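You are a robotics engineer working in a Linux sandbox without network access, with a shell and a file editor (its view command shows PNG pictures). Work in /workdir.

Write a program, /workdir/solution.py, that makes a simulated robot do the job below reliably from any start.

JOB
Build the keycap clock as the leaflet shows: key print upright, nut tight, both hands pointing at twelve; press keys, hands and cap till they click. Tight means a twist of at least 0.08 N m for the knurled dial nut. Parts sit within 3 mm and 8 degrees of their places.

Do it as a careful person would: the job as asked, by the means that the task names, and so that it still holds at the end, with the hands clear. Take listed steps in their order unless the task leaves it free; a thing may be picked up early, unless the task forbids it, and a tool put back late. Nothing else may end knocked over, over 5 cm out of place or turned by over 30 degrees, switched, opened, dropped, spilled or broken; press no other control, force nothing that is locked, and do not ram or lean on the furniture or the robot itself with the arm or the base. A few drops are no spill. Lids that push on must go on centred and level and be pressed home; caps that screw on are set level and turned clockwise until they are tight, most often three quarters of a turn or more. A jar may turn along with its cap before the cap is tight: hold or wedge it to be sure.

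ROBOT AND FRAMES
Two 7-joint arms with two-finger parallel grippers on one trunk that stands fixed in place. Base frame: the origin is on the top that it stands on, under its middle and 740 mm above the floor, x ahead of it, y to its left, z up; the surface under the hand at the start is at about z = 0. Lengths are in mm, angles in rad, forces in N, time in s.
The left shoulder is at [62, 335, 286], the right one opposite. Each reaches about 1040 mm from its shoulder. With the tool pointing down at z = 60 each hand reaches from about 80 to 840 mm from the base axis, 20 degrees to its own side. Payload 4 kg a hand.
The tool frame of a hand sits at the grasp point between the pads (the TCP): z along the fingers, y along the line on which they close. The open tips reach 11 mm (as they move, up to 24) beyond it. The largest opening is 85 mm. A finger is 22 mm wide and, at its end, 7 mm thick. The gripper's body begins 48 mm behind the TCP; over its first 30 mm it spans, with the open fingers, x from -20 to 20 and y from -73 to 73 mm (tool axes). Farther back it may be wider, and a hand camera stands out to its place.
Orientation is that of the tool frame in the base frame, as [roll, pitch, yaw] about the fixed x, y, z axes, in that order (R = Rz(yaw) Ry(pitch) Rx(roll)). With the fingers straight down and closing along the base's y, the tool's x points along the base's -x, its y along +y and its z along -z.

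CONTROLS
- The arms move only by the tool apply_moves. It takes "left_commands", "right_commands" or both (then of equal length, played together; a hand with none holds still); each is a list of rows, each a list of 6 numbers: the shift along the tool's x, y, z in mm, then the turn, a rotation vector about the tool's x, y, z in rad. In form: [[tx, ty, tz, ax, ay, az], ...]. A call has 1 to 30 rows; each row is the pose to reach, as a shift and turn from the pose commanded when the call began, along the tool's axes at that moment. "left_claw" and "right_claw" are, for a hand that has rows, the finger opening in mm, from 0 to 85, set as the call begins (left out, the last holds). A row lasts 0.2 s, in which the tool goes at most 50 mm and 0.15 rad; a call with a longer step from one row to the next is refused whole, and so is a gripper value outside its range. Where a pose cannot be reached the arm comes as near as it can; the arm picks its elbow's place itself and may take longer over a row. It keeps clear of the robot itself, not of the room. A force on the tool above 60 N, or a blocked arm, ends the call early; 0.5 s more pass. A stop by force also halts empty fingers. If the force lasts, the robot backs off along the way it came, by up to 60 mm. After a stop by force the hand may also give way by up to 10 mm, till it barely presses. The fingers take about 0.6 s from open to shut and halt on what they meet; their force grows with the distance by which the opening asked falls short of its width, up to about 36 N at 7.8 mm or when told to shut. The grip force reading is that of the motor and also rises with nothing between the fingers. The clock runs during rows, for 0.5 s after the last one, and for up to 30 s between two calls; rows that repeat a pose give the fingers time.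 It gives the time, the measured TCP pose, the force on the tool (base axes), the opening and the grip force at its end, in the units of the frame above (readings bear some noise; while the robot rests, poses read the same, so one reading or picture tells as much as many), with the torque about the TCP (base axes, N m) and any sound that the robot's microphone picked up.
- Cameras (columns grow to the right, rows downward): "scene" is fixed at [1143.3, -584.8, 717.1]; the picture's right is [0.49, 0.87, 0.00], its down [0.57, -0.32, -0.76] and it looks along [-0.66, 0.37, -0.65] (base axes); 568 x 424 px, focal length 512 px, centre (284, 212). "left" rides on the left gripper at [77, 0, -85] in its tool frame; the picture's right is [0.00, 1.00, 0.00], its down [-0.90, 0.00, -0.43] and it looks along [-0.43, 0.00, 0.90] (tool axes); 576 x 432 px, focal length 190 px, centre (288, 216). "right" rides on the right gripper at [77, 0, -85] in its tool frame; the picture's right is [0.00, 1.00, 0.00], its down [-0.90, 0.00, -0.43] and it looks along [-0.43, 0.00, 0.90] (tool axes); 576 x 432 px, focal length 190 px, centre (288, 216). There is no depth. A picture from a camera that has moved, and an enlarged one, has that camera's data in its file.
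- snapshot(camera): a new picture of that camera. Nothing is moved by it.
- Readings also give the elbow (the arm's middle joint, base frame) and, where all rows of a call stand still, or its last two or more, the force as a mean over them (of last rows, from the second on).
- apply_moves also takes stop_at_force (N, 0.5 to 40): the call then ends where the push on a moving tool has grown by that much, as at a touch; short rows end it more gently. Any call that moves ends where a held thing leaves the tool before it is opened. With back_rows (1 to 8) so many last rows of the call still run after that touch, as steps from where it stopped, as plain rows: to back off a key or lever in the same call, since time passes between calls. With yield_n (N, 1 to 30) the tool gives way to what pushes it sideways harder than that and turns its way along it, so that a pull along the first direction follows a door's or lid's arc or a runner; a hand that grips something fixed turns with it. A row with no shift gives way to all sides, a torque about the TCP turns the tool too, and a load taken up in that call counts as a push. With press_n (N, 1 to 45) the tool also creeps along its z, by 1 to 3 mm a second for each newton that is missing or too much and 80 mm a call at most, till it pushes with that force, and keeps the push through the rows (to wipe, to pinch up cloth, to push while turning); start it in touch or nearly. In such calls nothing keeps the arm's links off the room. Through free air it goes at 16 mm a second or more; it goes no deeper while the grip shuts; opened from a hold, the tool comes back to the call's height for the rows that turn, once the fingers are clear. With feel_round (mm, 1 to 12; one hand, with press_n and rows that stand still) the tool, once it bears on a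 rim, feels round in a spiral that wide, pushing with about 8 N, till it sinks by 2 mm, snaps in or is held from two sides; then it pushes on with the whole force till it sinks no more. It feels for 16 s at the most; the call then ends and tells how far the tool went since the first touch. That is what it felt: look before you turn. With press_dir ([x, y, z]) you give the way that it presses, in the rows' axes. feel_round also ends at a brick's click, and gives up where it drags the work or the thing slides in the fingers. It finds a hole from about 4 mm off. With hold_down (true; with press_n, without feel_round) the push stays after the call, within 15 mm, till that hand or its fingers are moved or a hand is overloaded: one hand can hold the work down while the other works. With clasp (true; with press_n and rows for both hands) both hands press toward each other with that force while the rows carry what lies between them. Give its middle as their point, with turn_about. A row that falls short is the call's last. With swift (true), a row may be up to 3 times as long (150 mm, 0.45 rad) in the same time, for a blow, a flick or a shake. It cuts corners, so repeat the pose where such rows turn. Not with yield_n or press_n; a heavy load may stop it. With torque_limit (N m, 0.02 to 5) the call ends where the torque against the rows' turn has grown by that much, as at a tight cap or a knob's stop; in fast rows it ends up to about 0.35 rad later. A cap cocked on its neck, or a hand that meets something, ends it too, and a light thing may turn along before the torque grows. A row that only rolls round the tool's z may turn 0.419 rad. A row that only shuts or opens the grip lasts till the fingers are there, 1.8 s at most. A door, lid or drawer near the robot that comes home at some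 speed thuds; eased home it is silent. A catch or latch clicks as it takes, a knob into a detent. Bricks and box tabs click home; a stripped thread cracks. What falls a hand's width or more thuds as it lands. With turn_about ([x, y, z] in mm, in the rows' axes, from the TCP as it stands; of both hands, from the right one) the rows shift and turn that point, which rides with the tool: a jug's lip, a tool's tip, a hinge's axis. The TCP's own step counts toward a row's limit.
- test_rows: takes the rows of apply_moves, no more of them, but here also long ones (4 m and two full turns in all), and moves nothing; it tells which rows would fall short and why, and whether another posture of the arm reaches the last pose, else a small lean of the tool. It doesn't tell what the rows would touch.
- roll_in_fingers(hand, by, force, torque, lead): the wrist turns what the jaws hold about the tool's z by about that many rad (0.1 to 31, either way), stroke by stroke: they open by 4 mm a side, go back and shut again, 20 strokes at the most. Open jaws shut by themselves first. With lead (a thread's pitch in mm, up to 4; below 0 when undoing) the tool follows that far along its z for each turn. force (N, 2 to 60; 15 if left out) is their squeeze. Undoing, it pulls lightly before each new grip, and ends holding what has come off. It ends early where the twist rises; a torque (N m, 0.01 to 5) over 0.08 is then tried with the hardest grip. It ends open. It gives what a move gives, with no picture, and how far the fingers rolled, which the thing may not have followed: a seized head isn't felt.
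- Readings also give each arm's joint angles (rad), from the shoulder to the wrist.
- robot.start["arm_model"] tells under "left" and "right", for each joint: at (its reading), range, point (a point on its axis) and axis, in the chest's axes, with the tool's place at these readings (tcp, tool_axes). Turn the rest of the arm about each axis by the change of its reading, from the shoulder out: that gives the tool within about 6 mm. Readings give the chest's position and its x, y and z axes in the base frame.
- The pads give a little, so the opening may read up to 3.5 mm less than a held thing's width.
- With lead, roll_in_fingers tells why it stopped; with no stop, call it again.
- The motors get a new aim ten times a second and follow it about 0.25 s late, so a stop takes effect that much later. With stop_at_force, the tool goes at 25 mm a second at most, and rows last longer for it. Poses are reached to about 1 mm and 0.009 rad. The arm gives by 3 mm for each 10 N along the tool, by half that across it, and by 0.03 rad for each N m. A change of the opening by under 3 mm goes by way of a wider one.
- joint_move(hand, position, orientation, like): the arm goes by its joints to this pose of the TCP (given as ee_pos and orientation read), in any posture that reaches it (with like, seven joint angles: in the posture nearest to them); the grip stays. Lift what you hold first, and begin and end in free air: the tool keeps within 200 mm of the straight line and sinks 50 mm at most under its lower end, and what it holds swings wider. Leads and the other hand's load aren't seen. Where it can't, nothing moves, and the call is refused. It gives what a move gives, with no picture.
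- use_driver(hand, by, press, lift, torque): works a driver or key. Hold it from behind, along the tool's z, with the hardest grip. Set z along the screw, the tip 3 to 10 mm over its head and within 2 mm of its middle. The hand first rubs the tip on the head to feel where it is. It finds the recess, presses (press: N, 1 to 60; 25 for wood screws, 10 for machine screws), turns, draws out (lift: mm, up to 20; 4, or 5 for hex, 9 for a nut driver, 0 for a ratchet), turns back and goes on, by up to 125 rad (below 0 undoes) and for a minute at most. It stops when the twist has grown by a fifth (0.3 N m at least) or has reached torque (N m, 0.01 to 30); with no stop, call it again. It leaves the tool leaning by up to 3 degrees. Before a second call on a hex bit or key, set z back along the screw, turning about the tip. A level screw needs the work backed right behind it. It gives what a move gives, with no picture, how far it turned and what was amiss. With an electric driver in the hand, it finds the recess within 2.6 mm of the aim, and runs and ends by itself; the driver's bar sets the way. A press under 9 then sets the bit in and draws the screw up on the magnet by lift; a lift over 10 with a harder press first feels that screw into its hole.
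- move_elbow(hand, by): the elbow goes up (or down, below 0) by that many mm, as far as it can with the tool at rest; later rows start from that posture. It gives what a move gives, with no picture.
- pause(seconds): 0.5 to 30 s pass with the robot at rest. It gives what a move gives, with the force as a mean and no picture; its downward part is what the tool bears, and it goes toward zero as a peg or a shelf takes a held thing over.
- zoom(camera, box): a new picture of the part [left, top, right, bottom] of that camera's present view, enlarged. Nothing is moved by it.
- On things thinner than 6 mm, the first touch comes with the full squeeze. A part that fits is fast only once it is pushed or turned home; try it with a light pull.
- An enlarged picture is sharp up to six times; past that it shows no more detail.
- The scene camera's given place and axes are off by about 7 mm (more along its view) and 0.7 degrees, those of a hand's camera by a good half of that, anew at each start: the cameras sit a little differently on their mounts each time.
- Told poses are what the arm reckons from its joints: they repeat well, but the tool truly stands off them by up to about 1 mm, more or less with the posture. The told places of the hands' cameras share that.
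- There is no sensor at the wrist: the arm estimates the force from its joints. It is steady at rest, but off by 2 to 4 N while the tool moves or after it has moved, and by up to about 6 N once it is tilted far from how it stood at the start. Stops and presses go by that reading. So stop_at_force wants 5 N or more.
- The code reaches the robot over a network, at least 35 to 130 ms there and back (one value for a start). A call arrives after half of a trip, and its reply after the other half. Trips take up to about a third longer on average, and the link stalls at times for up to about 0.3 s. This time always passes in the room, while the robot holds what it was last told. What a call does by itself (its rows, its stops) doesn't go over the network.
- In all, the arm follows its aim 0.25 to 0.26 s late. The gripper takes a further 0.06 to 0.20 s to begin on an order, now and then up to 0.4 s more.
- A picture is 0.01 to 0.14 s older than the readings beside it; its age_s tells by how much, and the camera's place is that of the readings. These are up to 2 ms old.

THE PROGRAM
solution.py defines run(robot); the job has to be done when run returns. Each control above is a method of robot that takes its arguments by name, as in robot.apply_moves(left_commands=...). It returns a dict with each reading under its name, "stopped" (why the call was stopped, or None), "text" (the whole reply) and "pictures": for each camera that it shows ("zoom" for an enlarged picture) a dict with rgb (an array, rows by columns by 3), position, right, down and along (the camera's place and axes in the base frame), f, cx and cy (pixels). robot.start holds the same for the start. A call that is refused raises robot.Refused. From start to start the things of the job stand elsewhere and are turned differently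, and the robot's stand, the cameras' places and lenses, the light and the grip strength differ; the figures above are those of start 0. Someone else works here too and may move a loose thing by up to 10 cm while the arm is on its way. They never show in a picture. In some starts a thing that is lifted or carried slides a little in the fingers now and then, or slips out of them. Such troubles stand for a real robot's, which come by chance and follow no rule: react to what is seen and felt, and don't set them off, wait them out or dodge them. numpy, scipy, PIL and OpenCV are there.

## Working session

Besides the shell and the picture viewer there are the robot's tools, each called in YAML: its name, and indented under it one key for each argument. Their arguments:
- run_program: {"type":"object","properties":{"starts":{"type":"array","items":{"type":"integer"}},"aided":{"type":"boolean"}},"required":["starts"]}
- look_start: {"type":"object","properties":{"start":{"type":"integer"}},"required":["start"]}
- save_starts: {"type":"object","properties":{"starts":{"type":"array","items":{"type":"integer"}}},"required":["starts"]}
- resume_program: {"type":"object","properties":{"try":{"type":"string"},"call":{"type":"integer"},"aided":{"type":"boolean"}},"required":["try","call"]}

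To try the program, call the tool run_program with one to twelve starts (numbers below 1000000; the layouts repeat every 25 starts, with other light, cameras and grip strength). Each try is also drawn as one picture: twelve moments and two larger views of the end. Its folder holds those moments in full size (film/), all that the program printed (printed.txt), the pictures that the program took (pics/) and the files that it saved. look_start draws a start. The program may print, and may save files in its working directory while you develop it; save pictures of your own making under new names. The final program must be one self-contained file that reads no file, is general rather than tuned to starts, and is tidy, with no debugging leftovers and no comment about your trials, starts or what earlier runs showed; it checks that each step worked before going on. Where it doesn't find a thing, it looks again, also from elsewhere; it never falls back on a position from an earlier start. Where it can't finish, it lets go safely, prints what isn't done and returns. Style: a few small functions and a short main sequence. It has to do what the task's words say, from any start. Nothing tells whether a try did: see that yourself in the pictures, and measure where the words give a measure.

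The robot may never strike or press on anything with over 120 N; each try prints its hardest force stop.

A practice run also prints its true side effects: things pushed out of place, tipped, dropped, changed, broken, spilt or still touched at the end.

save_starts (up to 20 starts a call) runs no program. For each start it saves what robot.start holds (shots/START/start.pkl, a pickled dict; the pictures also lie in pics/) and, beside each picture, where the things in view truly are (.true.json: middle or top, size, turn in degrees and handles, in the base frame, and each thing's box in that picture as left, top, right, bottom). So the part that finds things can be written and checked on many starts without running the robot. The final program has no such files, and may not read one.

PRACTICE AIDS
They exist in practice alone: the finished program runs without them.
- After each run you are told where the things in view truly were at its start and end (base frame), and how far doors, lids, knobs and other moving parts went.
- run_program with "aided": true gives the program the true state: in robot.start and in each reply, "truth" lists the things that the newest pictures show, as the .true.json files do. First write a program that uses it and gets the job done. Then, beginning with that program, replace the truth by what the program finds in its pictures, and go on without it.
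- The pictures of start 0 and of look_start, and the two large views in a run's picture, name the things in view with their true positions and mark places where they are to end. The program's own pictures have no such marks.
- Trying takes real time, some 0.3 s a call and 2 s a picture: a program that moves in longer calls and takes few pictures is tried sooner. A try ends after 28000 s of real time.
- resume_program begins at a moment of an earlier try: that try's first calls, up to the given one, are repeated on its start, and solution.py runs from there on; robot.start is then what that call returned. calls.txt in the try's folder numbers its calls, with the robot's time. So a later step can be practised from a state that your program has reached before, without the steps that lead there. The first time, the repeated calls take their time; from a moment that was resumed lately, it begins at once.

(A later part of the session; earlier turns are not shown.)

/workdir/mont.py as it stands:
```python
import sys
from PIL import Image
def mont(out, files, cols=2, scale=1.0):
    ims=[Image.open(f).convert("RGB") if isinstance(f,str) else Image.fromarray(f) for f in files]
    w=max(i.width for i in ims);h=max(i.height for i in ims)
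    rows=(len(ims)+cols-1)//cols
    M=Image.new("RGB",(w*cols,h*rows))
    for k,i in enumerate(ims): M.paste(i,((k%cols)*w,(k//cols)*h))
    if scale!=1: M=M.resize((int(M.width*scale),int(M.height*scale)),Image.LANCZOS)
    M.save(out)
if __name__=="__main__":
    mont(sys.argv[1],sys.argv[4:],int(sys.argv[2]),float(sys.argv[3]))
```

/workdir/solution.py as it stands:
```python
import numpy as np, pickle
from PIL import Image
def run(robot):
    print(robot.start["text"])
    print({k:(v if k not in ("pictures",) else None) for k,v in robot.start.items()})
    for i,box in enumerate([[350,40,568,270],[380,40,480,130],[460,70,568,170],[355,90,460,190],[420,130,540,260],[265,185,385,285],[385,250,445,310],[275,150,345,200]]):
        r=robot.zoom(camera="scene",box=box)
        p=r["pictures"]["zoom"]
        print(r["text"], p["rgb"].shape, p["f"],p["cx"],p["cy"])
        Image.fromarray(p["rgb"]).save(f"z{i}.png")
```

```bash
cd /workdir && mkdir -p dev && cat > dev/base.py <<'EOF'
import numpy as np, pickle, cv2
from scipy.spatial.transform import Rotation as Rot
np.set_printoptions(precision=2, suppress=True, linewidth=200)

def down(yaw):
    """tool pointing down with its x axis along the heading yaw"""
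    return Rot.from_euler("xyz", [np.pi, 0, yaw]).as_matrix()

class Arm:
    def __init__(s, robot, side):
        s.robot, s.side, s.r = robot, side, robot.start
    @property
    def p(s): return np.array(s.r[s.side+"_ee_pos"], float)
    @property
    def R(s): return Rot.from_euler("xyz", s.r[s.side+"_orientation"]).as_matrix()
    @property
    def q(s): return np.array(s.r[s.side+"_joint angles"])
    def rows(s, rows, claw=None, **kw):
        kw[s.side+"_commands"] = np.asarray(rows,float).tolist()
        if claw is not None: kw[s.side+"_claw"] = float(claw)
        s.r = s.robot.apply_moves(**kw)
        return s.r
    def go(s, p=None, R=None, claw=None, step=40, **kw):
        d = np.zeros(3) if p is None else s.R.T @ (np.asarray(p)-s.p)
        w = np.zeros(3) if R is None else Rot.from_matrix(s.R.T @ R).as_rotvec()
        n = int(min(30,max(1, np.ceil(np.linalg.norm(d)/step), np.ceil(np.linalg.norm(w)/0.14))))
        return s.rows(np.outer(np.arange(1,n+1)/n, np.r_[d,w]), claw, **kw)
    def show(s, tag=""):
        r=s.r; k=s.side
        extra=[l for l in r["text"].split("\n") if not l.startswith(("t:","left_","right_","chest"))]
        print(tag, "t",r["t"], "p",s.p, "o",r[k+"_orientation"], "F",r[k+"_ft_force"], "M",r[k+"_moment"], "w",r[k+"_width"], "g",r[k+"_gripper_force"], "stop",r["stopped"], extra)

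CAM_P=np.array([77.,0,-85]); a=np.radians(25.6)
CAM_R=np.array([[0,1,0],[-np.cos(a),0,-np.sin(a)],[-np.sin(a),0,np.cos(a)]]).T
def zoom_at(arm, X, k=6):
    c=(arm.R@CAM_R).T@(np.asarray(X)-arm.p-arm.R@CAM_P)
    u,v=288+190.3*c[0]/c[2],216+190.3*c[1]/c[2]
    w,h=288/k,216/k
    u=np.clip(u,w,576-w);v=np.clip(v,h,432-h)
    r=arm.robot.zoom(camera=arm.side,box=[int(round(x)) for x in (u-w,v-h,u+w,v+h)])
    return r
EOF
cat > dev/e1.py <<'EOF'
def run(robot):
    R=Arm(robot,"right");L=Arm(robot,"left")
    T=robot.start["truth"]
    L.go(L.p+[0,0,80]);L.show()
    L.go([400,330,440]);L.show()
    print(L.r.keys(), L.r["pictures"].keys())
    out=[]
    def shot(X,k):
        r=zoom_at(R,X,k); print(r["text"],list(r.keys())); out.append((r["pictures"]["zoom"],{k:v for k,v in R.r.items() if k!="pictures"}))
    for t in T:
        if t["tilt"]>0:
            c=np.array(t["centre"])
            R.go(c+[0,0,120],down(np.pi));R.show()
            R.go(c+[0,0,50],down(np.pi));R.show()
            shot(c,6)
            R.go(c+[77,0,50],down(np.pi));R.show()
            shot(c,6)
            R.go(c+[0,0,120],down(np.pi))
    c=np.array(T[0]["centre"])
    R.go(c+[0,0,120],down(np.pi));R.show()
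    shot(c,2)
    R.go(c+[0,0,40],down(np.pi));R.show()
    shot(c+[0,0,12],6)
    shot(c,1)
    R.go(c+[0,0,140],down(np.pi),claw=0);R.show()
    R.go(claw=0);R.show()
    shot(R.p,3)
    pickle.dump(out,open("out.pkl","wb"))
EOF
cat dev/base.py dev/e1.py > solution.py
```

```text
(no output)
```

run_program:
  starts: [3]
  aided: true

```text
start 3: the program ran to its end; ended at 34 s after 28 calls; force stops 0; side effects: none; picture: runs/004_start3/film.png
truly, at the start (base frame, mm): round clock dial middle [530.0, -141.0, 38.0], turned 2.0 degrees; function keycap middle [703.0, -195.0, 16.0], turned 33.0 degrees; function keycap middle [298.0, -326.0, 16.0], turned -70.0 degrees; function keycap middle [824.0, -329.0, 10.0], turned -88.0 degrees; function keycap middle [203.0, -234.0, 16.0], turned 3.0 degrees; function keycap middle [368.0, -356.0, 8.0], turned -152.0 degrees; function keycap middle [772.0, -213.0, 16.0], turned 144.0 degrees; function keycap middle [257.0, -198.0, 16.0], turned 118.0 degrees; function keycap middle [875.0, -195.0, 16.0], turned -150.0 degrees; function keycap middle [759.0, -352.0, 7.0], turned -47.0 degrees; function keycap middle [393.0, -177.0, 16.0], turned 142.0 degrees; function keycap middle [755.0, -252.0, 16.0], turned 4.0 degrees; function keycap middle [227.0, -268.0, 16.0], turned -8.0 degrees; knurled dial nut middle [389.0, -96.0, 14.0], turned 156.0 degrees; hour hand middle [292.0, -66.0, 13.0], turned 121.0 degrees; minute hand middle [747.0, -81.0, 13.0], turned -28.0 degrees
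truly, at the end (base frame, mm): round clock dial middle [530.0, -141.0, 38.0], turned 2.0 degrees; function keycap middle [703.0, -195.0, 16.0], turned 33.0 degrees; function keycap middle [298.0, -326.0, 16.0], turned -70.0 degrees; function keycap middle [824.0, -329.0, 10.0], turned -88.0 degrees; function keycap middle [203.0, -234.0, 16.0], turned 3.0 degrees; function keycap middle [368.0, -356.0, 8.0], turned -152.0 degrees; function keycap middle [772.0, -213.0, 16.0], turned 144.0 degrees; function keycap middle [257.0, -198.0, 16.0], turned 118.0 degrees; function keycap middle [875.0, -195.0, 16.0], turned -150.0 degrees; function keycap middle [759.0, -352.0, 7.0], turned -47.0 degrees; function keycap middle [393.0, -177.0, 16.0], turned 142.0 degrees; function keycap middle [755.0, -252.0, 16.0], turned 4.0 degrees; function keycap middle [227.0, -268.0, 16.0], turned -8.0 degrees; knurled dial nut middle [389.0, -96.0, 14.0], turned 156.0 degrees; hour hand middle [292.0, -66.0, 13.0], turned 121.0 degrees; minute hand middle [747.0, -81.0, 13.0], turned -28.0 degrees
"right joints allow a turn about the tool's z of: [1.047, -6.283]"]
6.00 times; it has an f, cx and cy of its own ['stopped', 'text', '6.00 times; it has an f, cx and cy of its own', 'truth', 'pictures']
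 t 22.5 p [ 758.2 -352.6  127.2] o [-3.136, 0.0, 3.14] F [-0.5, -0.9, -2.4] M [0.09, -0.25, -0.01] w 85.1 g 0.0 stop None ["right joints allow a turn about the tool's z of: [0.175, -6.109]"]
 t 23.6 p [ 758.5 -350.8   57.5] o [3.136, 0.002, 3.14] F [-1.1, 0.4, -0.8] M [-0.09, -0.19, 0.06] w 85.1 g 0.1 stop None ["right joints allow a turn about the tool's z of: [0.175, -6.109]"]
6.00 times; it has an f, cx and cy of its own ['stopped', 'text', '6.00 times; it has an f, cx and cy of its own', 'truth', 'pictures']
 t 25.1 p [ 789.7 -352.2   56.2] o [3.138, 0.0, 3.14] F [0.7, -0.3, -0.2] M [-0.03, 0.03, -0.05] w 85.1 g 0.0 stop None ['right hand out of reach, approached as far as the arm can: row 1 (row 1: joint 7 at its end (1 is at the shoulder); short by 8.0 mm and 0.0 rad)', "right joints allow a turn about the tool's z of: [0.0, -6.109]"]
6.00 times; it has an f, cx and cy of its own ['stopped', 'text', '6.00 times; it has an f, cx and cy of its own', 'truth', 'pictures']
 t 28.8 p [ 529.7 -141.9  158.1] o [-3.14, 0.002, 3.14] F [1.3, 1.2, -0.8] M [-0.09, 0.13, 0.11] w 85.1 g 0.0 stop None ["right joints allow a turn about the tool's z of: [0.349, -6.283]"]
2.00 times; it has an f, cx and cy of its own ['stopped', 'text', '2.00 times; it has an f, cx and cy of its own', 'truth', 'pictures']
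 t 30.2 p [ 530.9 -140.7   76.9] o [-3.14, -0.004, 3.14] F [0.4, -0.8, 0.2] M [0.09, -0.05, 0.08] w 85.1 g 0.2 stop None ["right joints allow a turn about the tool's z of: [0.349, -6.283]"]
6.00 times; it has an f, cx and cy of its own ['stopped', 'text', '6.00 times; it has an f, cx and cy of its own', 'truth', 'pictures']
1.00 times; it has an f, cx and cy of its own ['stopped', 'text', '1.00 times; it has an f, cx and cy of its own', 'truth', 'pictures']
 t 32.5 p [ 529.  -141.   177.3] o [-3.141, 0.004, -3.135] F [0.8, -0.5, -1.2] M [0.08, 0.0, 0.09] w 0.0 g 18.6 stop None ["right joints allow a turn about the tool's z of: [0.349, -6.283]"]
 t 33.4 p [ 529.  -141.1  177.3] o [-3.141, 0.004, -3.135] F [0.7, -0.4, -1.4] M [0.08, -0.02, 0.06] w 0.0 g 19.1 stop None ["right joints allow a turn about the tool's z of: [0.349, -6.283]"]
3.00 times; it has an f, cx and cy of its own ['stopped', 'text', '3.00 times; it has an f, cx and cy of its own', 'truth', 'pictures']
```

```bash
cd /workdir; ls runs runs/004*/pics; cat runs/004*/calls.txt | head -40
```

```text
runs:
002_start0
003_start3
004_start3

runs/004_start3/pics:
000_left.json
000_left.png
000_right.json
000_right.png
000_scene.json
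000_scene.png
006_zoom.json
006_zoom.png
008_zoom.json
008_zoom.png
013_zoom.json
013_zoom.png
015_zoom.json
015_zoom.png
020_zoom.json
020_zoom.png
022_zoom.json
022_zoom.png
026_zoom.json
026_zoom.png
028_zoom.json
028_zoom.png
029_zoom.json
029_zoom.png
032_zoom.json
032_zoom.png
1 1.2 s apply_moves
2 4.6 s apply_moves
3 7.6 s apply_moves
4 8.7 s apply_moves
5 8.9 s zoom
6 9.7 s apply_moves
7 9.9 s zoom
8 10.9 s apply_moves
9 15.2 s apply_moves
10 16.2 s apply_moves
11 16.3 s zoom
12 17.4 s apply_moves
13 17.5 s zoom
14 18.9 s apply_moves
15 22.5 s apply_moves
16 23.6 s apply_moves
17 23.7 s zoom
18 25.1 s apply_moves
19 25.2 s zoom
20 26.5 s apply_moves
21 28.8 s apply_moves
22 28.9 s zoom
23 30.2 s apply_moves
24 30.4 s zoom
25 30.5 s zoom
26 32.5 s apply_moves
27 33.4 s apply_moves
28 33.5 s zoom
```

```bash
cd /workdir && head -c 3500 runs/004*/printed.txt; python3 mont.py tmp/a.png 3 1 runs/004_start3/pics/*zoom.png
```

```text
 t 1.2 p [459.6 -15.5 442.2] o [-3.142, 0.0, 3.14] F [-1.8, -0.6, -2.8] M [0.1, -0.35, 0.2] w 85.1 g 0.1 stop None ["left joints allow a turn about the tool's z of: [0.698, -5.76]"]
 t 4.6 p [399.3 330.  440. ] o [-3.142, 0.0, 3.14] F [-0.9, -0.6, -0.4] M [0.17, -0.25, -0.09] w 85.1 g 0.1 stop None ["left joints allow a turn about the tool's z of: [0.0, -6.109]"]
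dict_keys(['stopped', 'text', 't', 'left_ee_pos', 'left_orientation', 'left_ft_force', 'left_moment', 'left_width', 'left_gripper_force', 'left_joint angles', 'left_elbow', 'right_ee_pos', 'right_orientation', 'right_ft_force', 'right_moment', 'right_width', 'right_gripper_force', 'right_joint angles', 'right_elbow', "left joints allow a turn about the tool's z of", 'chest position', 'chest axes', 'truth', 'pictures']) dict_keys([])
 t 7.6 p [ 771.9 -345.1  156.7] o [-3.141, 0.002, -3.141] F [0.5, 0.5, -2.1] M [-0.08, 0.07, 0.01] w 85.1 g 0.1 stop None ['right hand out of reach, approached as far as the arm can: row 9 (row 9: joint 7 at its end (1 is at the shoulder); short by 23.0 mm and 0.0 rad)', "right joints allow a turn about the tool's z of: [0.0, -6.109]"]
 t 8.7 p [ 773.2 -344.5  152.6] o [-3.141, 0.002, -3.141] F [1.4, 0.2, -1.7] M [0.06, 0.13, 0.06] w 85.1 g 0.1 stop None ['right hand out of reach, approached as far as the arm can: row 1 (row 1: joint 7 at its end (1 is at the shoulder); short by 33.0 mm and 0.0 rad)', "right joints allow a turn about the tool's z of: [0.0, -6.109]"]
6.00 times; it has an f, cx and cy of its own ['stopped', 'text', '6.00 times; it has an f, cx and cy of its own', 'truth', 'pictures']
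 t 9.7 p [ 773.5 -344.9  151.6] o [-3.141, 0.002, -3.141] F [1.2, 0.1, -1.1] M [0.09, 0.16, 0.11] w 85.1 g 0.2 stop None ['right hand out of reach, approached as far as the arm can: row 1 (row 1: joint 7 at its end (1 is at the shoulder); short by 39.0 mm and 0.0 rad)', "right joints allow a turn about the tool's z of: [0.0, -6.109]"]
6.00 times; it has an f, cx and cy of its own ['stopped', 'text', '6.00 times; it has an f, cx and cy of its own', 'truth', 'pictures']
 t 15.2 p [ 369.1 -356.5  127.4] o [-3.141, 0.003, -3.14] F [-0.4, 0.5, -0.8] M [-0.09, -0.13, 0.03] w 85.1 g 0.0 stop None ["right joints allow a turn about the tool's z of: [1.571, -6.283]"]
 t 16.2 p [ 367.  -356.7   58.2] o [-3.141, 0.002, -3.141] F [1.2, -0.1, -1.0] M [0.05, 0.13, 0.09] w 85.1 g 0.1 stop None ["right joints allow a turn about the tool's z of: [1.396, -6.283]"]
6.00 times; it has an f, cx and cy of its own ['stopped', 'text', '6.00 times; it has an f, cx and cy of its own', 'truth', 'pictures']
 t 17.4 p [ 445.1 -355.2   57.3] o [-3.142, -0.005, -3.141] F [0.9, 2.0, -1.4] M [-0.22, 0.11, 0.04] w 85.1 g 0.1 stop None ["right joints allow a turn about the tool's z of: [1.047, -6.283]"]
6.00 times; it has an f, cx and cy of its own ['stopped', 'text', '6.00 times; it has an f, cx and cy of its own', 'truth', 'pictures']
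 t 22.5 p [ 758.2 -352.6  127.2] o [-3.136, 0.0, 3.14] F [-0.5, -0.9, -2.4] M [0.09, -0.25, -0.01] w 85.1 g 0.0 stop None ["right joints allow a turn about the tool's z of: [0.175, -6.109]"]
 t 23.6 p [ 758.5 -350.8   57.5] o [3.136, 0.002, 3.14] F [-1.1, 0.4, -0.8] M [-0.09, -0.19, 0.06] w 85.1 g 0.1 stop None ["right joints allow a turn about the tool's z of: [0.175, -6.109]"]
6.00 times; it has an f, cx and cy of its own ['stopped', 'text', '6.00 times; it has an f, cx and cy of its own', 'truth', 'pictures']
 t 25.1 p [ 789.7 -352.2   56.2] o [3.138, 0.
```

View /workdir/tmp/a.png

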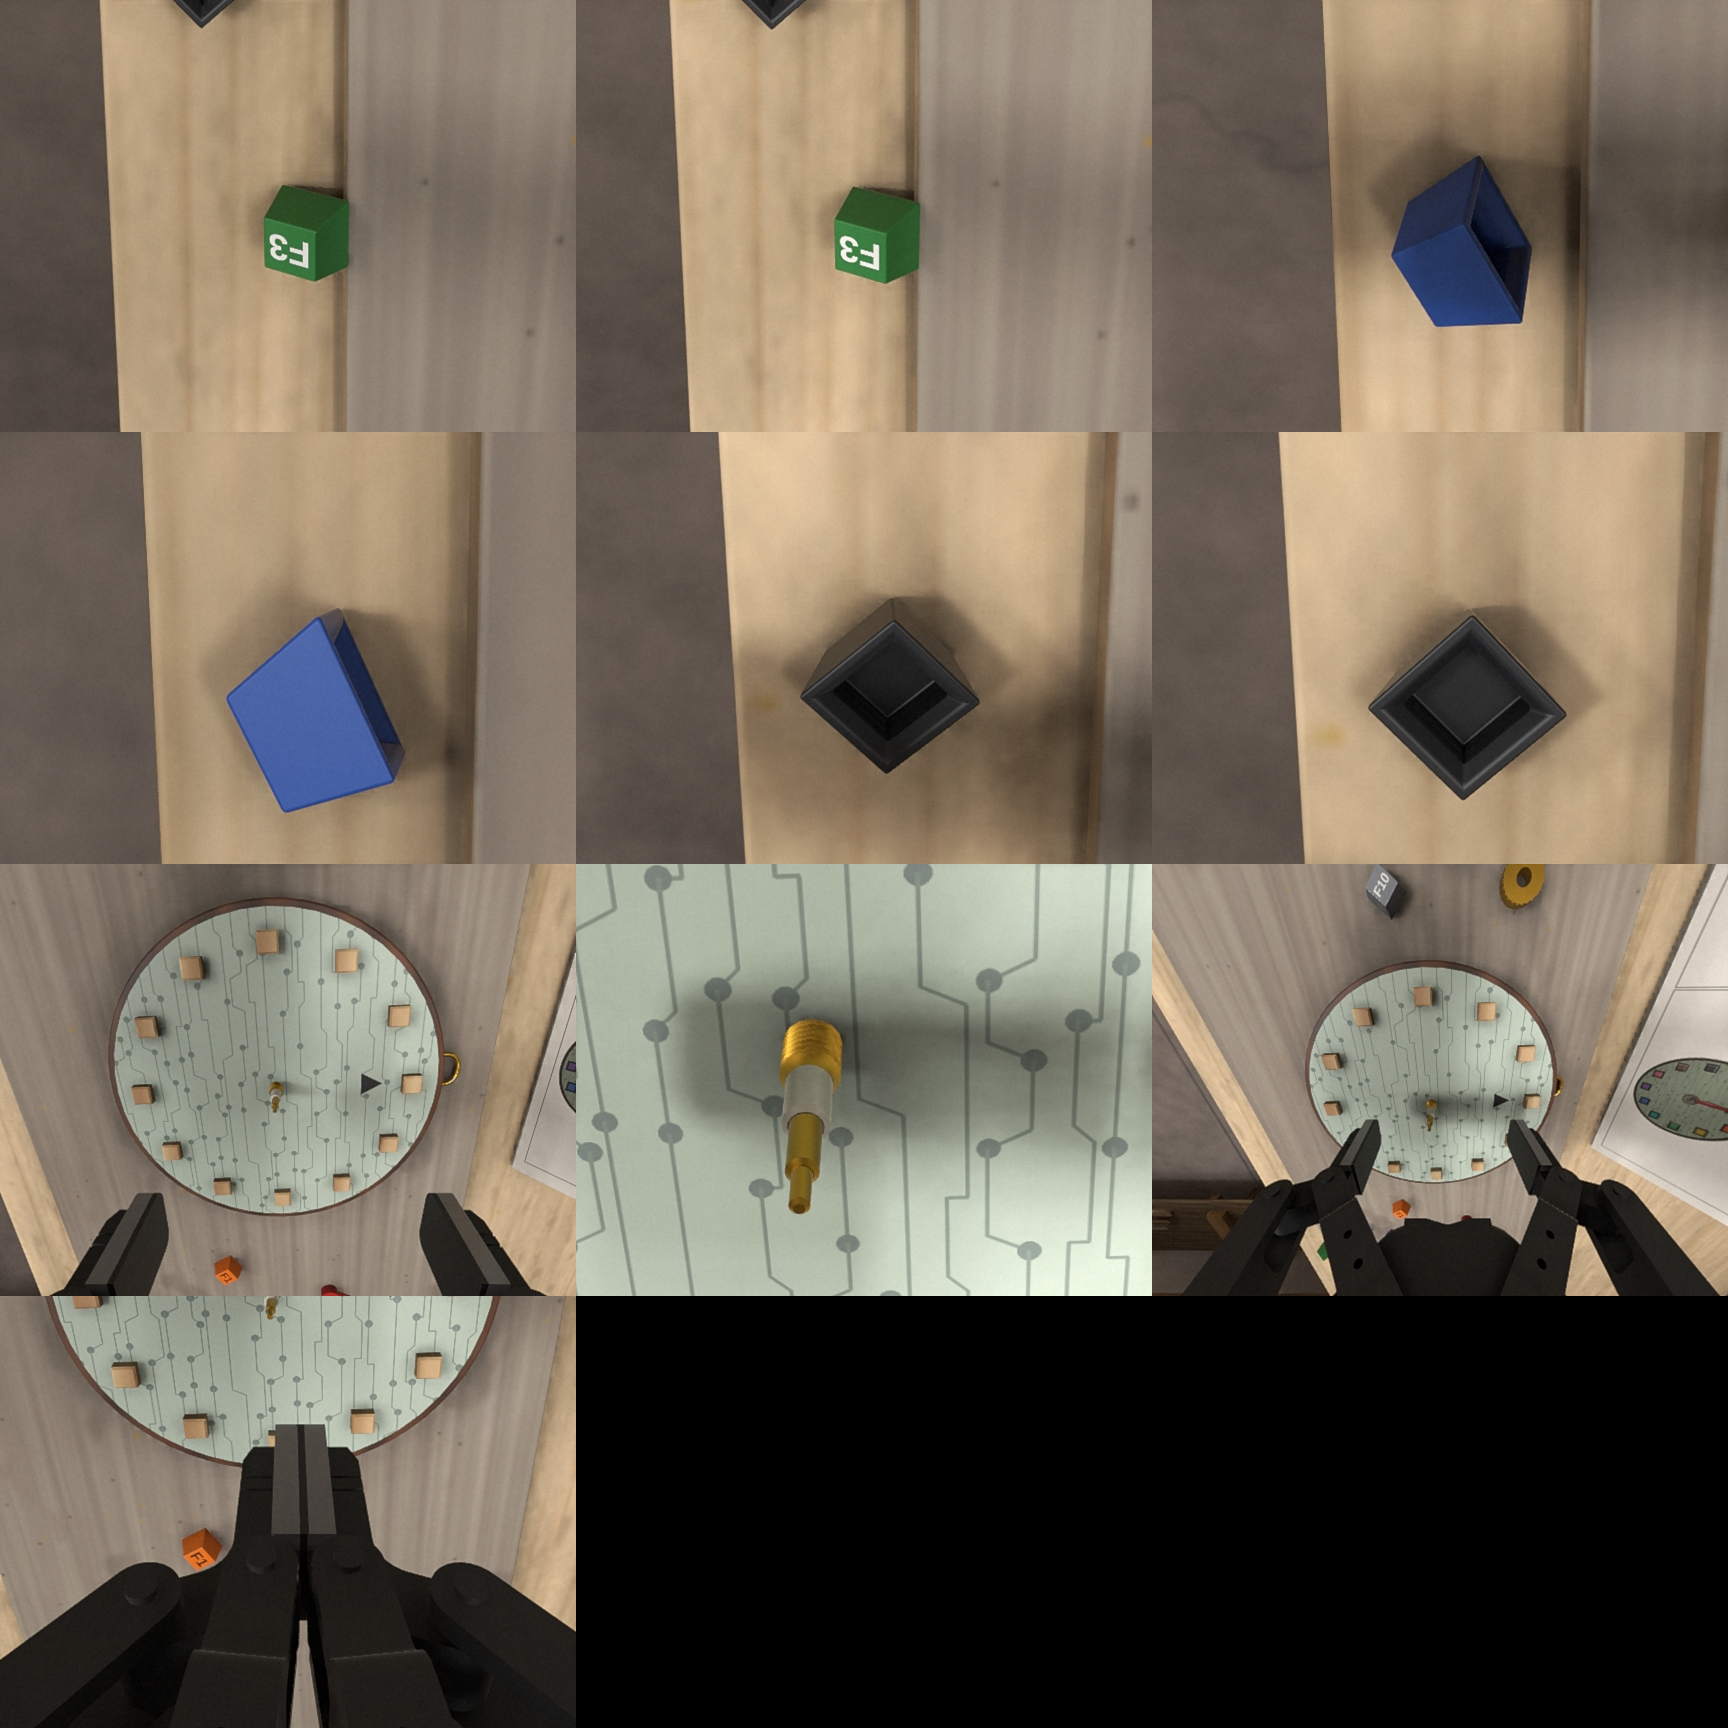

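```bash
cd /workdir && python3 - <<'EOF'
import pickle,numpy as np
from scipy.spatial.transform import Rotation as Rot
np.set_printoptions(precision=3,suppress=True,linewidth=200)
for s in (0,3):
  S=pickle.load(open(f"shots/{s}/start.pkl","rb"))
  for side in ("right","left"):
    m=S["arm_model"][side]
    P=np.array(m["point"]+[m["tcp"]]);A=np.array(m["axis"]);T=np.array(m["tool_axes"]).T
    for i in range(7):
        R=Rot.from_rotvec(-A[i]*m["at"][i]).as_matrix()
        P[i+1:]=(P[i+1:]-P[i])@R.T+P[i];A[i+1:]=A[i+1:]@R.T;T=R@T
    print(side,P.round(1).tolist(),A.round(2).tolist(),T.round(3).tolist())
    p=S["pictures"][side];Rt=Rot.from_euler("xyz",S[side+"_orientation"]).as_matrix()
    print(Rt.T@(p["position"]-S[side+"_ee_pos"]),Rt.T@p["right"],Rt.T@p["down"],Rt.T@p["along"],p.keys())
EOF
```

```text
right [[60.0, -330.0, -128.3], [60.0, -335.3, 0.0], [60.1, -341.7, 210.4], [60.1, -335.4, 420.8], [60.1, -329.0, 629.2], [60.1, -328.8, 735.1], [60.0, -328.7, 902.5], [60.0, -328.7, 1044.6]] [[0.0, 0.0, 1.0], [0.0, 1.0, 0.0], [-0.0, -0.0, -1.0], [0.0, 1.0, -0.0], [0.0, -0.0, -1.0], [0.0, 1.0, -0.0], [0.0, -0.0, -1.0]] [[-1.0, -0.0, -0.0], [-0.0, -1.0, 0.0], [-0.0, 0.0, 1.0]]
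[ 77.063  -0.242 -84.509] [-0.     1.     0.001] [-0.903  0.    -0.43 ] [-0.43  -0.001  0.903] dict_keys(['position', 'right', 'down', 'along', 'f', 'cx', 'cy', 'age_s', 'rgb'])
left [[60.0, 330.0, -128.3], [60.0, 335.4, 0.0], [60.0, 341.8, 210.4], [60.0, 335.4, 420.8], [60.0, 329.1, 629.2], [60.0, 328.8, 735.1], [59.9, 328.6, 902.6], [59.9, 328.5, 1044.6]] [[0.0, 0.0, -1.0], [0.0, 1.0, 0.0], [0.0, 0.0, 1.0], [0.0, 1.0, 0.0], [0.0, -0.0, 1.0], [0.0, 1.0, -0.0], [-0.0, -0.0, 1.0]] [[-1.0, 0.0, -0.0], [-0.0, -1.0, -0.0], [-0.0, -0.0, 1.0]]
[ 77.23    0.782 -85.154] [-0.001  1.     0.003] [-0.902  0.001 -0.431] [-0.431 -0.003  0.902] dict_keys(['position', 'right', 'down', 'along', 'f', 'cx', 'cy', 'age_s', 'rgb'])
right [[60.0, -330.0, -128.3], [60.0, -335.4, -0.0], [60.0, -341.8, 210.5], [60.0, -335.4, 420.8], [60.0, -329.0, 629.3], [60.0, -328.8, 735.2], [60.1, -328.7, 902.6], [60.2, -328.6, 1044.7]] [[0.0, 0.0, 1.0], [-0.0, 1.0, 0.0], [0.0, -0.0, -1.0], [-0.0, 1.0, 0.0], [0.0, -0.0, -1.0], [-0.0, 1.0, -0.0], [-0.0, 0.0, -1.0]] [[-1.0, 0.0, 0.0], [-0.0, -1.0, -0.0], [0.0, -0.0, 1.0]]
[ 76.831   0.196 -84.554] [ 0.     1.    -0.001] [-0.903 -0.    -0.429] [-0.429  0.001  0.903] dict_keys(['position', 'right', 'down', 'along', 'f', 'cx', 'cy', 'age_s', 'rgb'])
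left [[60.0, 330.0, -128.3], [59.9, 335.4, 0.0], [60.0, 341.8, 210.4], [59.9, 335.3, 420.8], [59.9, 329.0, 629.2], [59.9, 328.8, 735.2], [60.0, 328.6, 902.6], [60.0, 328.6, 1044.7]] [[0.0, 0.0, -1.0], [-0.0, 1.0, 0.0], [-0.0, -0.0, 1.0], [0.0, 1.0, 0.0], [-0.0, -0.0, 1.0], [0.0, 1.0, 0.0], [-0.0, 0.0, 1.0]] [[-1.0, -0.0, -0.0], [0.0, -1.0, 0.0], [-0.0, 0.0, 1.0]]
[ 76.     0.39 -85.2 ] [-0.  1.  0.] [-0.903  0.    -0.43 ] [-0.43  -0.     0.903] dict_keys(['position', 'right', 'down', 'along', 'f', 'cx', 'cy', 'age_s', 'rgb'])
```

```bash
cd /workdir && cat >> dev/base.py <<'EOF'

import builtins
_log=open("log.txt","w")
def print(*a): builtins.print(*a,file=_log,flush=True)

SH=np.array([60.,-330,285.8]);UP,FORE,HAND=420.8,314.3,309.5
def posture(p,R):
    w=np.asarray(p)-HAND*R[:,2]-SH
    d=np.linalg.norm(w)
    if not 250<d<730: return None
    q1=np.arctan2(w[1],w[0])
    q4=np.arccos((d*d-UP**2-FORE**2)/(2*UP*FORE))
    q2=np.arccos(w[2]/d)-np.arccos((d*d+UP**2-FORE**2)/(2*d*UP))
    M=Rot.from_euler("ZY",[q1,q2+q4]).inv()*Rot.from_matrix(R)*Rot.from_euler("z",np.pi)
    a,b,c=M.as_euler("ZYZ")
    return np.array([q1,q2,0,q4,-a,b,-c])
def jump(A,p,R):
    q=posture(p,R)
    A.r=A.robot.joint_move(hand=A.side,position=list(map(float,p)),orientation=Rot.from_matrix(R).as_euler("xyz").tolist(),like=q.tolist())
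    print("jump",q,A.q,A.p-p,A.r["t"])
def tilt(R,t): return R@Rot.from_euler("y",t).as_matrix()
out=[]
def shot(A,X,k,tag=""):
    r=zoom_at(A,X,k); p=dict(r["pictures"]["zoom"]); p["rgb"]=np.array(r["pictures"]["zoom"]["rgb"]); p.update(p_=A.p,R_=A.R,tag=tag,truth=r.get("truth"),w=A.r[A.side+"_width"]); out.append(p); return p
def save(): pickle.dump(out,open("out.pkl","wb"))
EOF
cat > dev/e2.py <<'EOF'
def run(robot):
    R=Arm(robot,"right");L=Arm(robot,"left")
    T=robot.start["truth"]
    L.go(L.p+[0,0,80]);L.go([400,300,440])
    c=np.array(T[0]["centre"])
    for yaw in (3.5,3.5+np.pi/2,3.5+2.7,3.5-2.7,3.5-np.pi/2):
        jump(R,c+[0,0,90],down(yaw));R.show()
        shot(R,c,2,"cal")
    for yaw,t in ((3.5,.45),(3.5,-.3),(5,.45),(2,.45)):
        Rt=tilt(down(yaw),t)
        jump(R,c-90*Rt[:,2],Rt);R.show()
        shot(R,c,2,"cal")
    for yaw in (3.5,5,2):
        jump(R,c+[0,0,90],down(yaw))
        R.go(c+[0,0,40]); R.show()
        shot(R,c+[0,0,12],5,"spindle")
        shot(R,c+80*R.R[:,0],3,"stub")
        R.go(c+[0,0,90])
    for t in T[13:]+[T[10]]+[dict(name="cap",centre=[745,-95,13])]:
        c=np.array(t["centre"])
        for yaw in (3.5,5):
            jump(R,c+[0,0,100],down(yaw))
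            shot(R,c,6,t["name"])
            R.go(c+[0,0,45]-(70*R.R[:,0] if yaw==3.5 and c[0]<600 else 0)); R.show()
            shot(R,c,4 if "hand" in t["name"] else 6,t["name"])
            R.go(c+[0,0,100])
    jump(R,[520,-280,100],down(np.pi/2))
    for w in (85,60,40,25,15,0):
        R.go([520,-280,45],claw=w);R.go([520,-280,45]);R.show("w")
        shot(R,R.p+[0,0,-15],6 if w<30 else 2,"fingers")
        for i in range(2):
            R.rows([[0,0,z,0,0,0] for z in np.arange(1,31)*1.0],stop_at_force=6);R.show("touch")
            R.go([520,-280,45]);R.show("back")
    save()
EOF
cat dev/base.py dev/e2.py > solution.py
```

```text
(no output)
```

run_program:
  starts: [0]
  aided: true

```text
start 0: the program crashed; ended at 216 s after 75 calls; force stops 0; side effects: none; picture: runs/005_start0/film.png
truly, at the start (base frame, mm): round clock dial middle [526.0, -135.0, 38.0], turned 2.0 degrees; function keycap middle [707.0, -159.0, 16.0], turned -38.0 degrees; function keycap middle [322.0, -296.0, 16.0], turned 172.0 degrees; function keycap middle [823.0, -278.0, 16.0], turned 52.0 degrees; function keycap middle [164.0, -198.0, 16.0], turned -52.0 degrees; function keycap middle [371.0, -262.0, 16.0], turned -13.0 degrees; function keycap middle [770.0, -181.0, 16.0], turned 133.0 degrees; function keycap middle [324.0, -149.0, 16.0], turned 19.0 degrees; function keycap middle [831.0, -201.0, 16.0], turned -88.0 degrees; function keycap middle [674.0, -299.0, 16.0], turned -9.0 degrees; function keycap middle [402.0, -215.0, 16.0], turned 54.0 degrees; function keycap middle [750.0, -246.0, 16.0], turned 4.0 degrees; function keycap middle [160.0, -257.0, 16.0], turned -153.0 degrees; knurled dial nut middle [367.0, -46.0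, 14.0], turned 125.0 degrees; hour hand middle [294.0, -68.0, 13.0], turned 24.0 degrees; minute hand middle [678.0, -52.0, 13.0], turned 178.0 degrees
truly, at the end (base frame, mm): round clock dial middle [526.0, -135.0, 38.0], turned 2.0 degrees; function keycap middle [707.0, -159.0, 16.0], turned -38.0 degrees; function keycap middle [322.0, -296.0, 16.0], turned 172.0 degrees; function keycap middle [823.0, -278.0, 16.0], turned 52.0 degrees; function keycap middle [164.0, -198.0, 16.0], turned -52.0 degrees; function keycap middle [371.0, -262.0, 16.0], turned -13.0 degrees; function keycap middle [770.0, -181.0, 16.0], turned 133.0 degrees; function keycap middle [324.0, -149.0, 16.0], turned 19.0 degrees; function keycap middle [831.0, -201.0, 16.0], turned -88.0 degrees; function keycap middle [674.0, -299.0, 16.0], turned -9.0 degrees; function keycap middle [402.0, -215.0, 16.0], turned 54.0 degrees; function keycap middle [750.0, -246.0, 16.0], turned 4.0 degrees; function keycap middle [160.0, -257.0, 16.0], turned -153.0 degrees; knurled dial nut middle [367.0, -46.0, 14.0], turned 125.0 degrees; hour hand middle [294.0, -68.0, 13.0], turned 24.0 degrees; minute hand middle [678.0, -52.0, 13.0], turned 178.0 degrees
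Traceback (most recent call last):
  File "solution.py", line 88, in run
    jump(R,c+[0,0,100],down(yaw))
    ~~~~^^^^^^^^^^^^^^^^^^^^^^^^^
  File "solution.py", line 60, in jump
    A.r=A.robot.joint_move(hand=A.side,position=list(map(float,p)),orientation=Rot.from_matrix(R).as_euler("xyz").tolist(),like=q.tolist())
                                                                                                                                ^^^^^^^^
AttributeError: 'NoneType' object has no attribute 'tolist'
```

```bash
cd /workdir; sed 's/\["right joints allow.*//; s/, "right joints allow.*//' runs/005*/log.txt | grep -v "^ t" | cut -c1-260
```

```text
jump [ 0.4   0.64  0.    1.56 -0.    0.94  3.1 ] [ 0.33  0.65 -0.11  1.56  0.09  0.94  3.04] [0.5 0.2 0. ] 7.9
jump [ 0.4   0.64  0.    1.56 -0.    0.94 -1.61] [ 0.41  0.64  0.03  1.57 -0.03  0.94 -1.58] [ 0.5 -0.1 -0.2] 22.1
jump [ 0.4   0.64  0.    1.56 -0.    0.94 -0.48] [ 0.38  0.64 -0.02  1.56  0.02  0.94 -0.49] [-0.4  0.   0.3] 26.3
jump [ 0.4   0.64  0.    1.56 -0.    0.94  0.4 ] [ 0.38  0.64 -0.02  1.56  0.02  0.93  0.39] [0.  0.4 0.1] 29.8
jump [ 0.4   0.64  0.    1.56 -0.    0.94  1.53] [ 0.37  0.64 -0.03  1.56  0.03  0.94  1.52] [ 0.3 -0.1 -0.2] 34.0
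jump [ 0.39  1.1   0.    0.73 -0.01  1.76  3.11] [ 0.33  1.11 -0.17  0.72  0.12  1.77  3.05] [ 0.04 -0.63  0.06] 39.3
jump [0.41 0.46 0.   1.99 0.04 0.39 3.06] [ 0.27  0.47 -0.18  1.98  0.25  0.41  2.87] [-0.19  0.03  0.12] 44.2
jump [ 0.71  0.79  0.    1.41  0.44  1.18 -2.22] [ 0.72  0.79  0.02  1.42  0.43  1.17 -2.2 ] [-0.2   0.16  0.06] 59.7
jump [ 0.07  0.76  0.    1.47 -0.47  1.13  2.18] [ 0.04  0.77 -0.05  1.46 -0.43  1.12  2.15] [-0.39 -0.1   0.26] 73.2
jump [ 0.4   0.64  0.    1.56 -0.    0.94  3.1 ] [ 0.31  0.65 -0.13  1.55  0.09  0.95  3.03] [-0.4 -0.2  0.1] 76.6
jump [ 0.4   0.64  0.    1.56 -0.    0.94 -1.68] [ 0.41  0.64  0.03  1.56 -0.02  0.94 -1.66] [ 0.1 -0.3  0.1] 92.8
jump [ 0.4   0.64  0.    1.56 -0.    0.94  1.6 ] [ 0.36  0.64 -0.05  1.56  0.04  0.94  1.57] [ 0.  -0.2  0. ] 105.3
jump [ 0.75  0.51  0.    1.89 -0.    0.75  2.75] [ 0.7   0.51 -0.05  1.89  0.04  0.75  2.72] [0.  0.  0.5] 111.6
jump [ 0.75  0.51  0.    1.89 -0.    0.75 -2.03] [ 0.76  0.51  0.02  1.89 -0.01  0.75 -2.02] [ 0.   0.2 -0.3] 128.9
jump [ 0.84  0.4   0.    2.1  -0.    0.64  2.66] [ 0.78  0.4  -0.07  2.1   0.04  0.64  2.62] [-0.4  0.1 -0.3] 145.4
jump [ 0.84  0.4   0.    2.1  -0.    0.64 -2.12] [ 0.86  0.39  0.03  2.1  -0.02  0.64 -2.1 ] [ 0.1 -0.2 -0.4] 162.7
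jump [ 0.42  1.07  0.    0.7  -0.    1.37  3.08] [ 0.4   1.08 -0.08  0.69  0.07  1.37  3.05] [0.6 0.4 0. ] 180.9
jump [ 0.42  1.07  0.    0.7  -0.    1.37 -1.71] [ 0.43  1.08  0.04  0.69 -0.04  1.38 -1.68] [0.6 0.  0.5] 197.7
jump [ 0.32  0.41  0.    2.07 -0.    0.67 -3.11] [ 0.4   0.4   0.1   2.08 -0.06  0.66 -3.04] [0.  0.3 0.6] 204.7
jump [ 0.32  0.41  0.    2.07 -0.    0.67 -1.61] [ 0.33  0.41  0.02  2.06 -0.02  0.67 -1.59] [ 0.5 -0.7 -0.3] 213.3
```

```bash
cd /workdir && cat > dev/e3.py <<'EOF'
def run(robot):
    try: main(robot)
    finally: save()
def main(robot):
    R=Arm(robot,"right");L=Arm(robot,"left")
    T=robot.start["truth"]
    L.go(L.p+[0,0,80]);L.go([400,300,440])
    c=np.array([745,-95,13])
    for yaw in (0.3,2):
        jump(R,c+[-40,-10,100],down(yaw))
        shot(R,c,3,"cap")
        R.go(c+[-40,-10,45]); R.show()
        shot(R,c,3,"cap")
        R.go(c+[-40,-10,100])
    jump(R,[520,-280,100],down(np.pi/2))
    for w in (85,60,40,25,15,0):
        R.go([520,-280,45],claw=w);R.go([520,-280,45]);R.show("w")
        shot(R,R.p+[0,0,-15],6 if w<30 else 2,"fingers")
        for i in range(2):
            R.rows([[0,0,z,0,0,0] for z in np.arange(1,31)*(1.0 if i==0 else 0.2)],stop_at_force=6);R.show("touch")
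            R.rows([[0,0,-4,0,0,0]]);R.show("back")
EOF
cat dev/base.py dev/e3.py > solution.py
```

```text
(no output)
```

run_program:
  starts: [0]
  aided: true

```text
start 0: the program ran to its end; ended at 115 s after 55 calls; force stops 0; side effects: none; picture: runs/006_start0/film.png
truly, at the start (base frame, mm): round clock dial middle [526.0, -135.0, 38.0], turned 2.0 degrees; function keycap middle [707.0, -159.0, 16.0], turned -38.0 degrees; function keycap middle [322.0, -296.0, 16.0], turned 172.0 degrees; function keycap middle [823.0, -278.0, 16.0], turned 52.0 degrees; function keycap middle [164.0, -198.0, 16.0], turned -52.0 degrees; function keycap middle [371.0, -262.0, 16.0], turned -13.0 degrees; function keycap middle [770.0, -181.0, 16.0], turned 133.0 degrees; function keycap middle [324.0, -149.0, 16.0], turned 19.0 degrees; function keycap middle [831.0, -201.0, 16.0], turned -88.0 degrees; function keycap middle [674.0, -299.0, 16.0], turned -9.0 degrees; function keycap middle [402.0, -215.0, 16.0], turned 54.0 degrees; function keycap middle [750.0, -246.0, 16.0], turned 4.0 degrees; function keycap middle [160.0, -257.0, 16.0], turned -153.0 degrees; knurled dial nut middle [367.0, -46.0, 14.0], turned 125.0 degrees; hour hand middle [294.0, -68.0, 13.0], turned 24.0 degrees; minute hand middle [678.0, -52.0, 13.0], turned 178.0 degrees
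truly, at the end (base frame, mm): round clock dial middle [526.0, -135.0, 38.0], turned 2.0 degrees; function keycap middle [707.0, -159.0, 16.0], turned -38.0 degrees; function keycap middle [322.0, -296.0, 16.0], turned 172.0 degrees; function keycap middle [823.0, -278.0, 16.0], turned 52.0 degrees; function keycap middle [164.0, -198.0, 16.0], turned -52.0 degrees; function keycap middle [371.0, -262.0, 16.0], turned -13.0 degrees; function keycap middle [770.0, -181.0, 16.0], turned 133.0 degrees; function keycap middle [324.0, -149.0, 16.0], turned 19.0 degrees; function keycap middle [831.0, -201.0, 16.0], turned -88.0 degrees; function keycap middle [674.0, -299.0, 16.0], turned -9.0 degrees; function keycap middle [402.0, -215.0, 16.0], turned 54.0 degrees; function keycap middle [750.0, -246.0, 16.0], turned 4.0 degrees; function keycap middle [160.0, -257.0, 16.0], turned -153.0 degrees; knurled dial nut middle [367.0, -46.0, 14.0], turned 125.0 degrees; hour hand middle [294.0, -68.0, 13.0], turned 24.0 degrees; minute hand middle [678.0, -52.0, 13.0], turned 178.0 degrees
```

```bash
cd /workdir; sed 's/\["right joints allow.*//; s/, "right joints allow.*//' runs/006*/log.txt | grep -v "^ t" | cut -c1-330; python3 mont.py tmp/a.png 6 0.55 $(ls runs/005_start0/pics/*zoom.png | tail -n +10) runs/006_start0/pics/*zoom.png
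```

```text
jump [ 0.34  1.09  0.    0.66 -0.    1.39 -0.04] [ 0.34  1.1   0.03  0.65 -0.03  1.4  -0.02] [ 0.2  0.  -0.1] 10.7
jump [ 0.34  1.09  0.    0.66 -0.    1.39  1.66] [ 0.33  1.09 -0.01  0.66  0.01  1.38  1.66] [ 0.1 -0.4 -0.3] 18.8
jump [ 0.11  0.61  0.    1.75 -0.    0.79  1.46] [ 0.1   0.61 -0.01  1.75  0.    0.79  1.46] [-0.3 -0.1 -0.2] 24.7
w t 26.7 p [ 519.4 -279.5   45.4] o [-3.14, -0.002, 1.571] F [1.1, -0.2, 0.6] M [0.15, 0.13, -0.06] w 85.0 g 0.1 stop None 
touch t 33.3 p [ 519.9 -279.8   20.4] o [3.142, -0.002, 1.571] F [0.1, -0.5, 1.0] M [0.35, -0.05, 0.0] w 85.0 g 0.3 stop stopped in row 29 (right hand): the force on the tool changed by as much as was asked; the commanded pose now lies on the row's line, as far along as the tool got 
back t 34.1 p [ 519.6 -280.    24.1] o [-3.14, -0.003, 1.571] F [0.4, 0.2, -0.2] M [0.27, -0.14, -0.11] w 85.0 g 0.0 stop None 
touch t 40.8 p [ 519.8 -279.8   20.2] o [3.14, -0.002, 1.571] F [-1.7, -0.6, 3.9] M [0.25, -0.45, 0.09] w 85.8 g 0.3 stop None 
back t 41.6 p [ 519.8 -279.9   22.2] o [3.142, -0.002, 1.571] F [-0.6, 0.2, 0.3] M [0.08, -0.29, -0.02] w 85.0 g 0.1 stop None 
w t 43.8 p [ 520.  -279.8   44.7] o [3.142, -0.002, 1.571] F [-0.3, -1.2, -0.7] M [0.4, -0.22, -0.12] w 59.8 g 0.1 stop None 
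touch t 48.8 p [ 520.3 -279.9   28.4] o [3.142, -0.002, 1.571] F [-1.4, 0.3, 1.3] M [0.27, -0.34, -0.16] w 60.5 g 0.1 stop stopped in row 21 (right hand): the force on the tool changed by as much as was asked; the commanded pose now lies on the row's line, as far along as the tool got 
back t 49.6 p [ 519.9 -279.9   32. ] o [3.142, -0.003, 1.571] F [-0.5, -0.9, 0.8] M [0.33, -0.27, -0.18] w 60.5 g 0.0 stop None 
touch t 56.3 p [ 520.4 -279.7   28.2] o [3.14, -0.002, 1.571] F [-1.1, -0.6, 4.9] M [0.25, -0.42, -0.11] w 60.5 g 0.9 stop None 
back t 57.1 p [ 520.2 -279.8   30.3] o [3.142, -0.002, 1.571] F [-0.4, -0.8, 0.9] M [0.29, -0.35, -0.08] w 60.5 g 0.0 stop None 
w t 59.3 p [ 519.9 -280.1   44.8] o [3.142, -0.003, 1.571] F [0.3, -0.9, 0.6] M [0.28, -0.21, -0.04] w 40.2 g 0.0 stop None 
touch t 63.6 p [ 520.2 -279.9   32. ] o [3.142, -0.002, 1.569] F [-0.6, -0.8, 1.8] M [0.39, -0.15, 0.01] w 39.9 g 0.1 stop stopped in row 18 (right hand): the force on the tool changed by as much as was asked; the commanded pose now lies on the row's line, as far along as the tool got 
back t 64.4 p [ 519.9 -280.1   35.9] o [3.142, -0.003, 1.571] F [-0.2, -2.0, -1.2] M [0.59, -0.04, -0.01] w 40.2 g 0.0 stop None 
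touch t 71.1 p [ 520.3 -280.    31.9] o [3.14, -0.002, 1.569] F [-1.1, -1.3, 4.3] M [0.33, 0.03, -0.1] w 40.2 g 0.1 stop None 
back t 71.9 p [ 520.  -280.    33.8] o [3.142, -0.003, 1.569] F [0.4, -1.9, -0.4] M [0.35, 0.14, -0.03] w 40.2 g 0.1 stop None 
w t 74.1 p [ 519.4 -280.1   45. ] o [3.142, -0.003, 1.569] F [0.5, 0.1, 1.5] M [0.12, -0.04, -0.06] w 25.2 g 0.0 stop None 
touch t 78.1 p [ 520.6 -279.4   33.4] o [3.142, -0.002, 1.571] F [-0.1, -1.3, 1.8] M [0.27, -0.18, -0.02] w 25.2 g 0.1 stop stopped in row 16 (right hand): the force on the tool changed by as much as was asked; the commanded pose now lies on the row's line, as far along as the tool got 
back t 79.0 p [ 520.4 -279.7   37.5] o [3.142, -0.003, 1.569] F [0.1, -0.6, 0.2] M [0.2, -0.14, 0.03] w 25.2 g 0.0 stop None 
touch t 85.6 p [ 520.6 -279.5   33.3] o [3.14, -0.002, 1.569] F [-1.1, -0.1, 4.8] M [0.17, -0.12, 0.1] w 25.2 g 0.0 stop None 
back t 86.4 p [ 520.3 -279.5   35. ] o [3.142, -0.003, 1.569] F [1.0, 0.6, -0.8] M [0.03, 0.1, -0.01] w 25.2 g 0.1 stop None 
w t 88.6 p [ 519.6 -280.3   45.3] o [3.142, -0.003, 1.569] F [1.0, -1.3, -0.6] M [0.29, 0.25, 0.01] w 15.0 g 0.1 stop None 
touch t 92.3 p [ 520.4 -280.3   33.8] o [3.142, -0.002, 1.569] F [0.0, 0.2, 1.3] M [0.09, -0.02, 0.03] w 15.0 g 0.1 stop stopped in row 15 (right hand): the force on the tool changed by as much as was asked; the commanded pose now lies on the row's line, as far along as the tool got 
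back t 93.1 p [ 520.2 -280.4   38. ] o [3.142, -0.003, 1.571] F [0.0, -0.4, -0.3] M [0.18, -0.19, -0.05] w 15.0 g 0.0 stop None 
touch t 99.7 p [ 520.2 -280.5   33.9] o [3.142, -0.002, 1.569] F [-0.5, -0.5, 0.9] M [0.18, -0.26, -0.03] w 15.0 g 0.0 stop stopped in row 30 (right hand): the force on the tool changed by as much as was asked; the commanded pose now lies on the row's line, as far along as the tool got 
back t 100.5 p [ 520.  -280.5   37.7] o [3.142, -0.003, 1.571] F [-0.7, 0.3, -0.7] M [0.09, -0.3, -0.08] w 15.0 g 0.0 stop None 
w t 102.7 p [ 520.1 -279.7   45.2] o [3.142, -0.003, 1.569] F [-0.3, 1.1, -0.5] M [0.02, -0.25, -0.07] w 0.0 g 26.8 stop None 
touch t 106.1 p [ 520.3 -279.9   33.5] o [3.142, -0.003, 1.571] F [0.6, -0.7, 2.4] M [0.19, -0.11, 0.09] w 0.0 g 26.4 stop stopped in row 13 (right hand): the force on the tool changed by as much as was asked; the commanded pose now lies on the row's line, as far along as the tool got 
back t 107.0 p [ 520.4 -280.    37.5] o [3.142, -0.003, 1.571] F [0.7, -1.4, 0.5] M [0.26, -0.26, -0.02] w 0.0 g 27.0 stop None 
touch t 113.6 p [ 520.5 -279.9   33.3] o [3.142, -0.002, 1.571] F [-0.7, -2.0, 4.5] M [0.46, -0.36, 0.05] w 0.0 g 25.9 stop None 
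back t 114.5 p [ 520.4 -279.8   35.4] o [3.142, -0.003, 1.571] F [-0.5, -2.0, -0.7] M [0.41, -0.53, -0.03] w 0.0 g 27.3 stop None 
```

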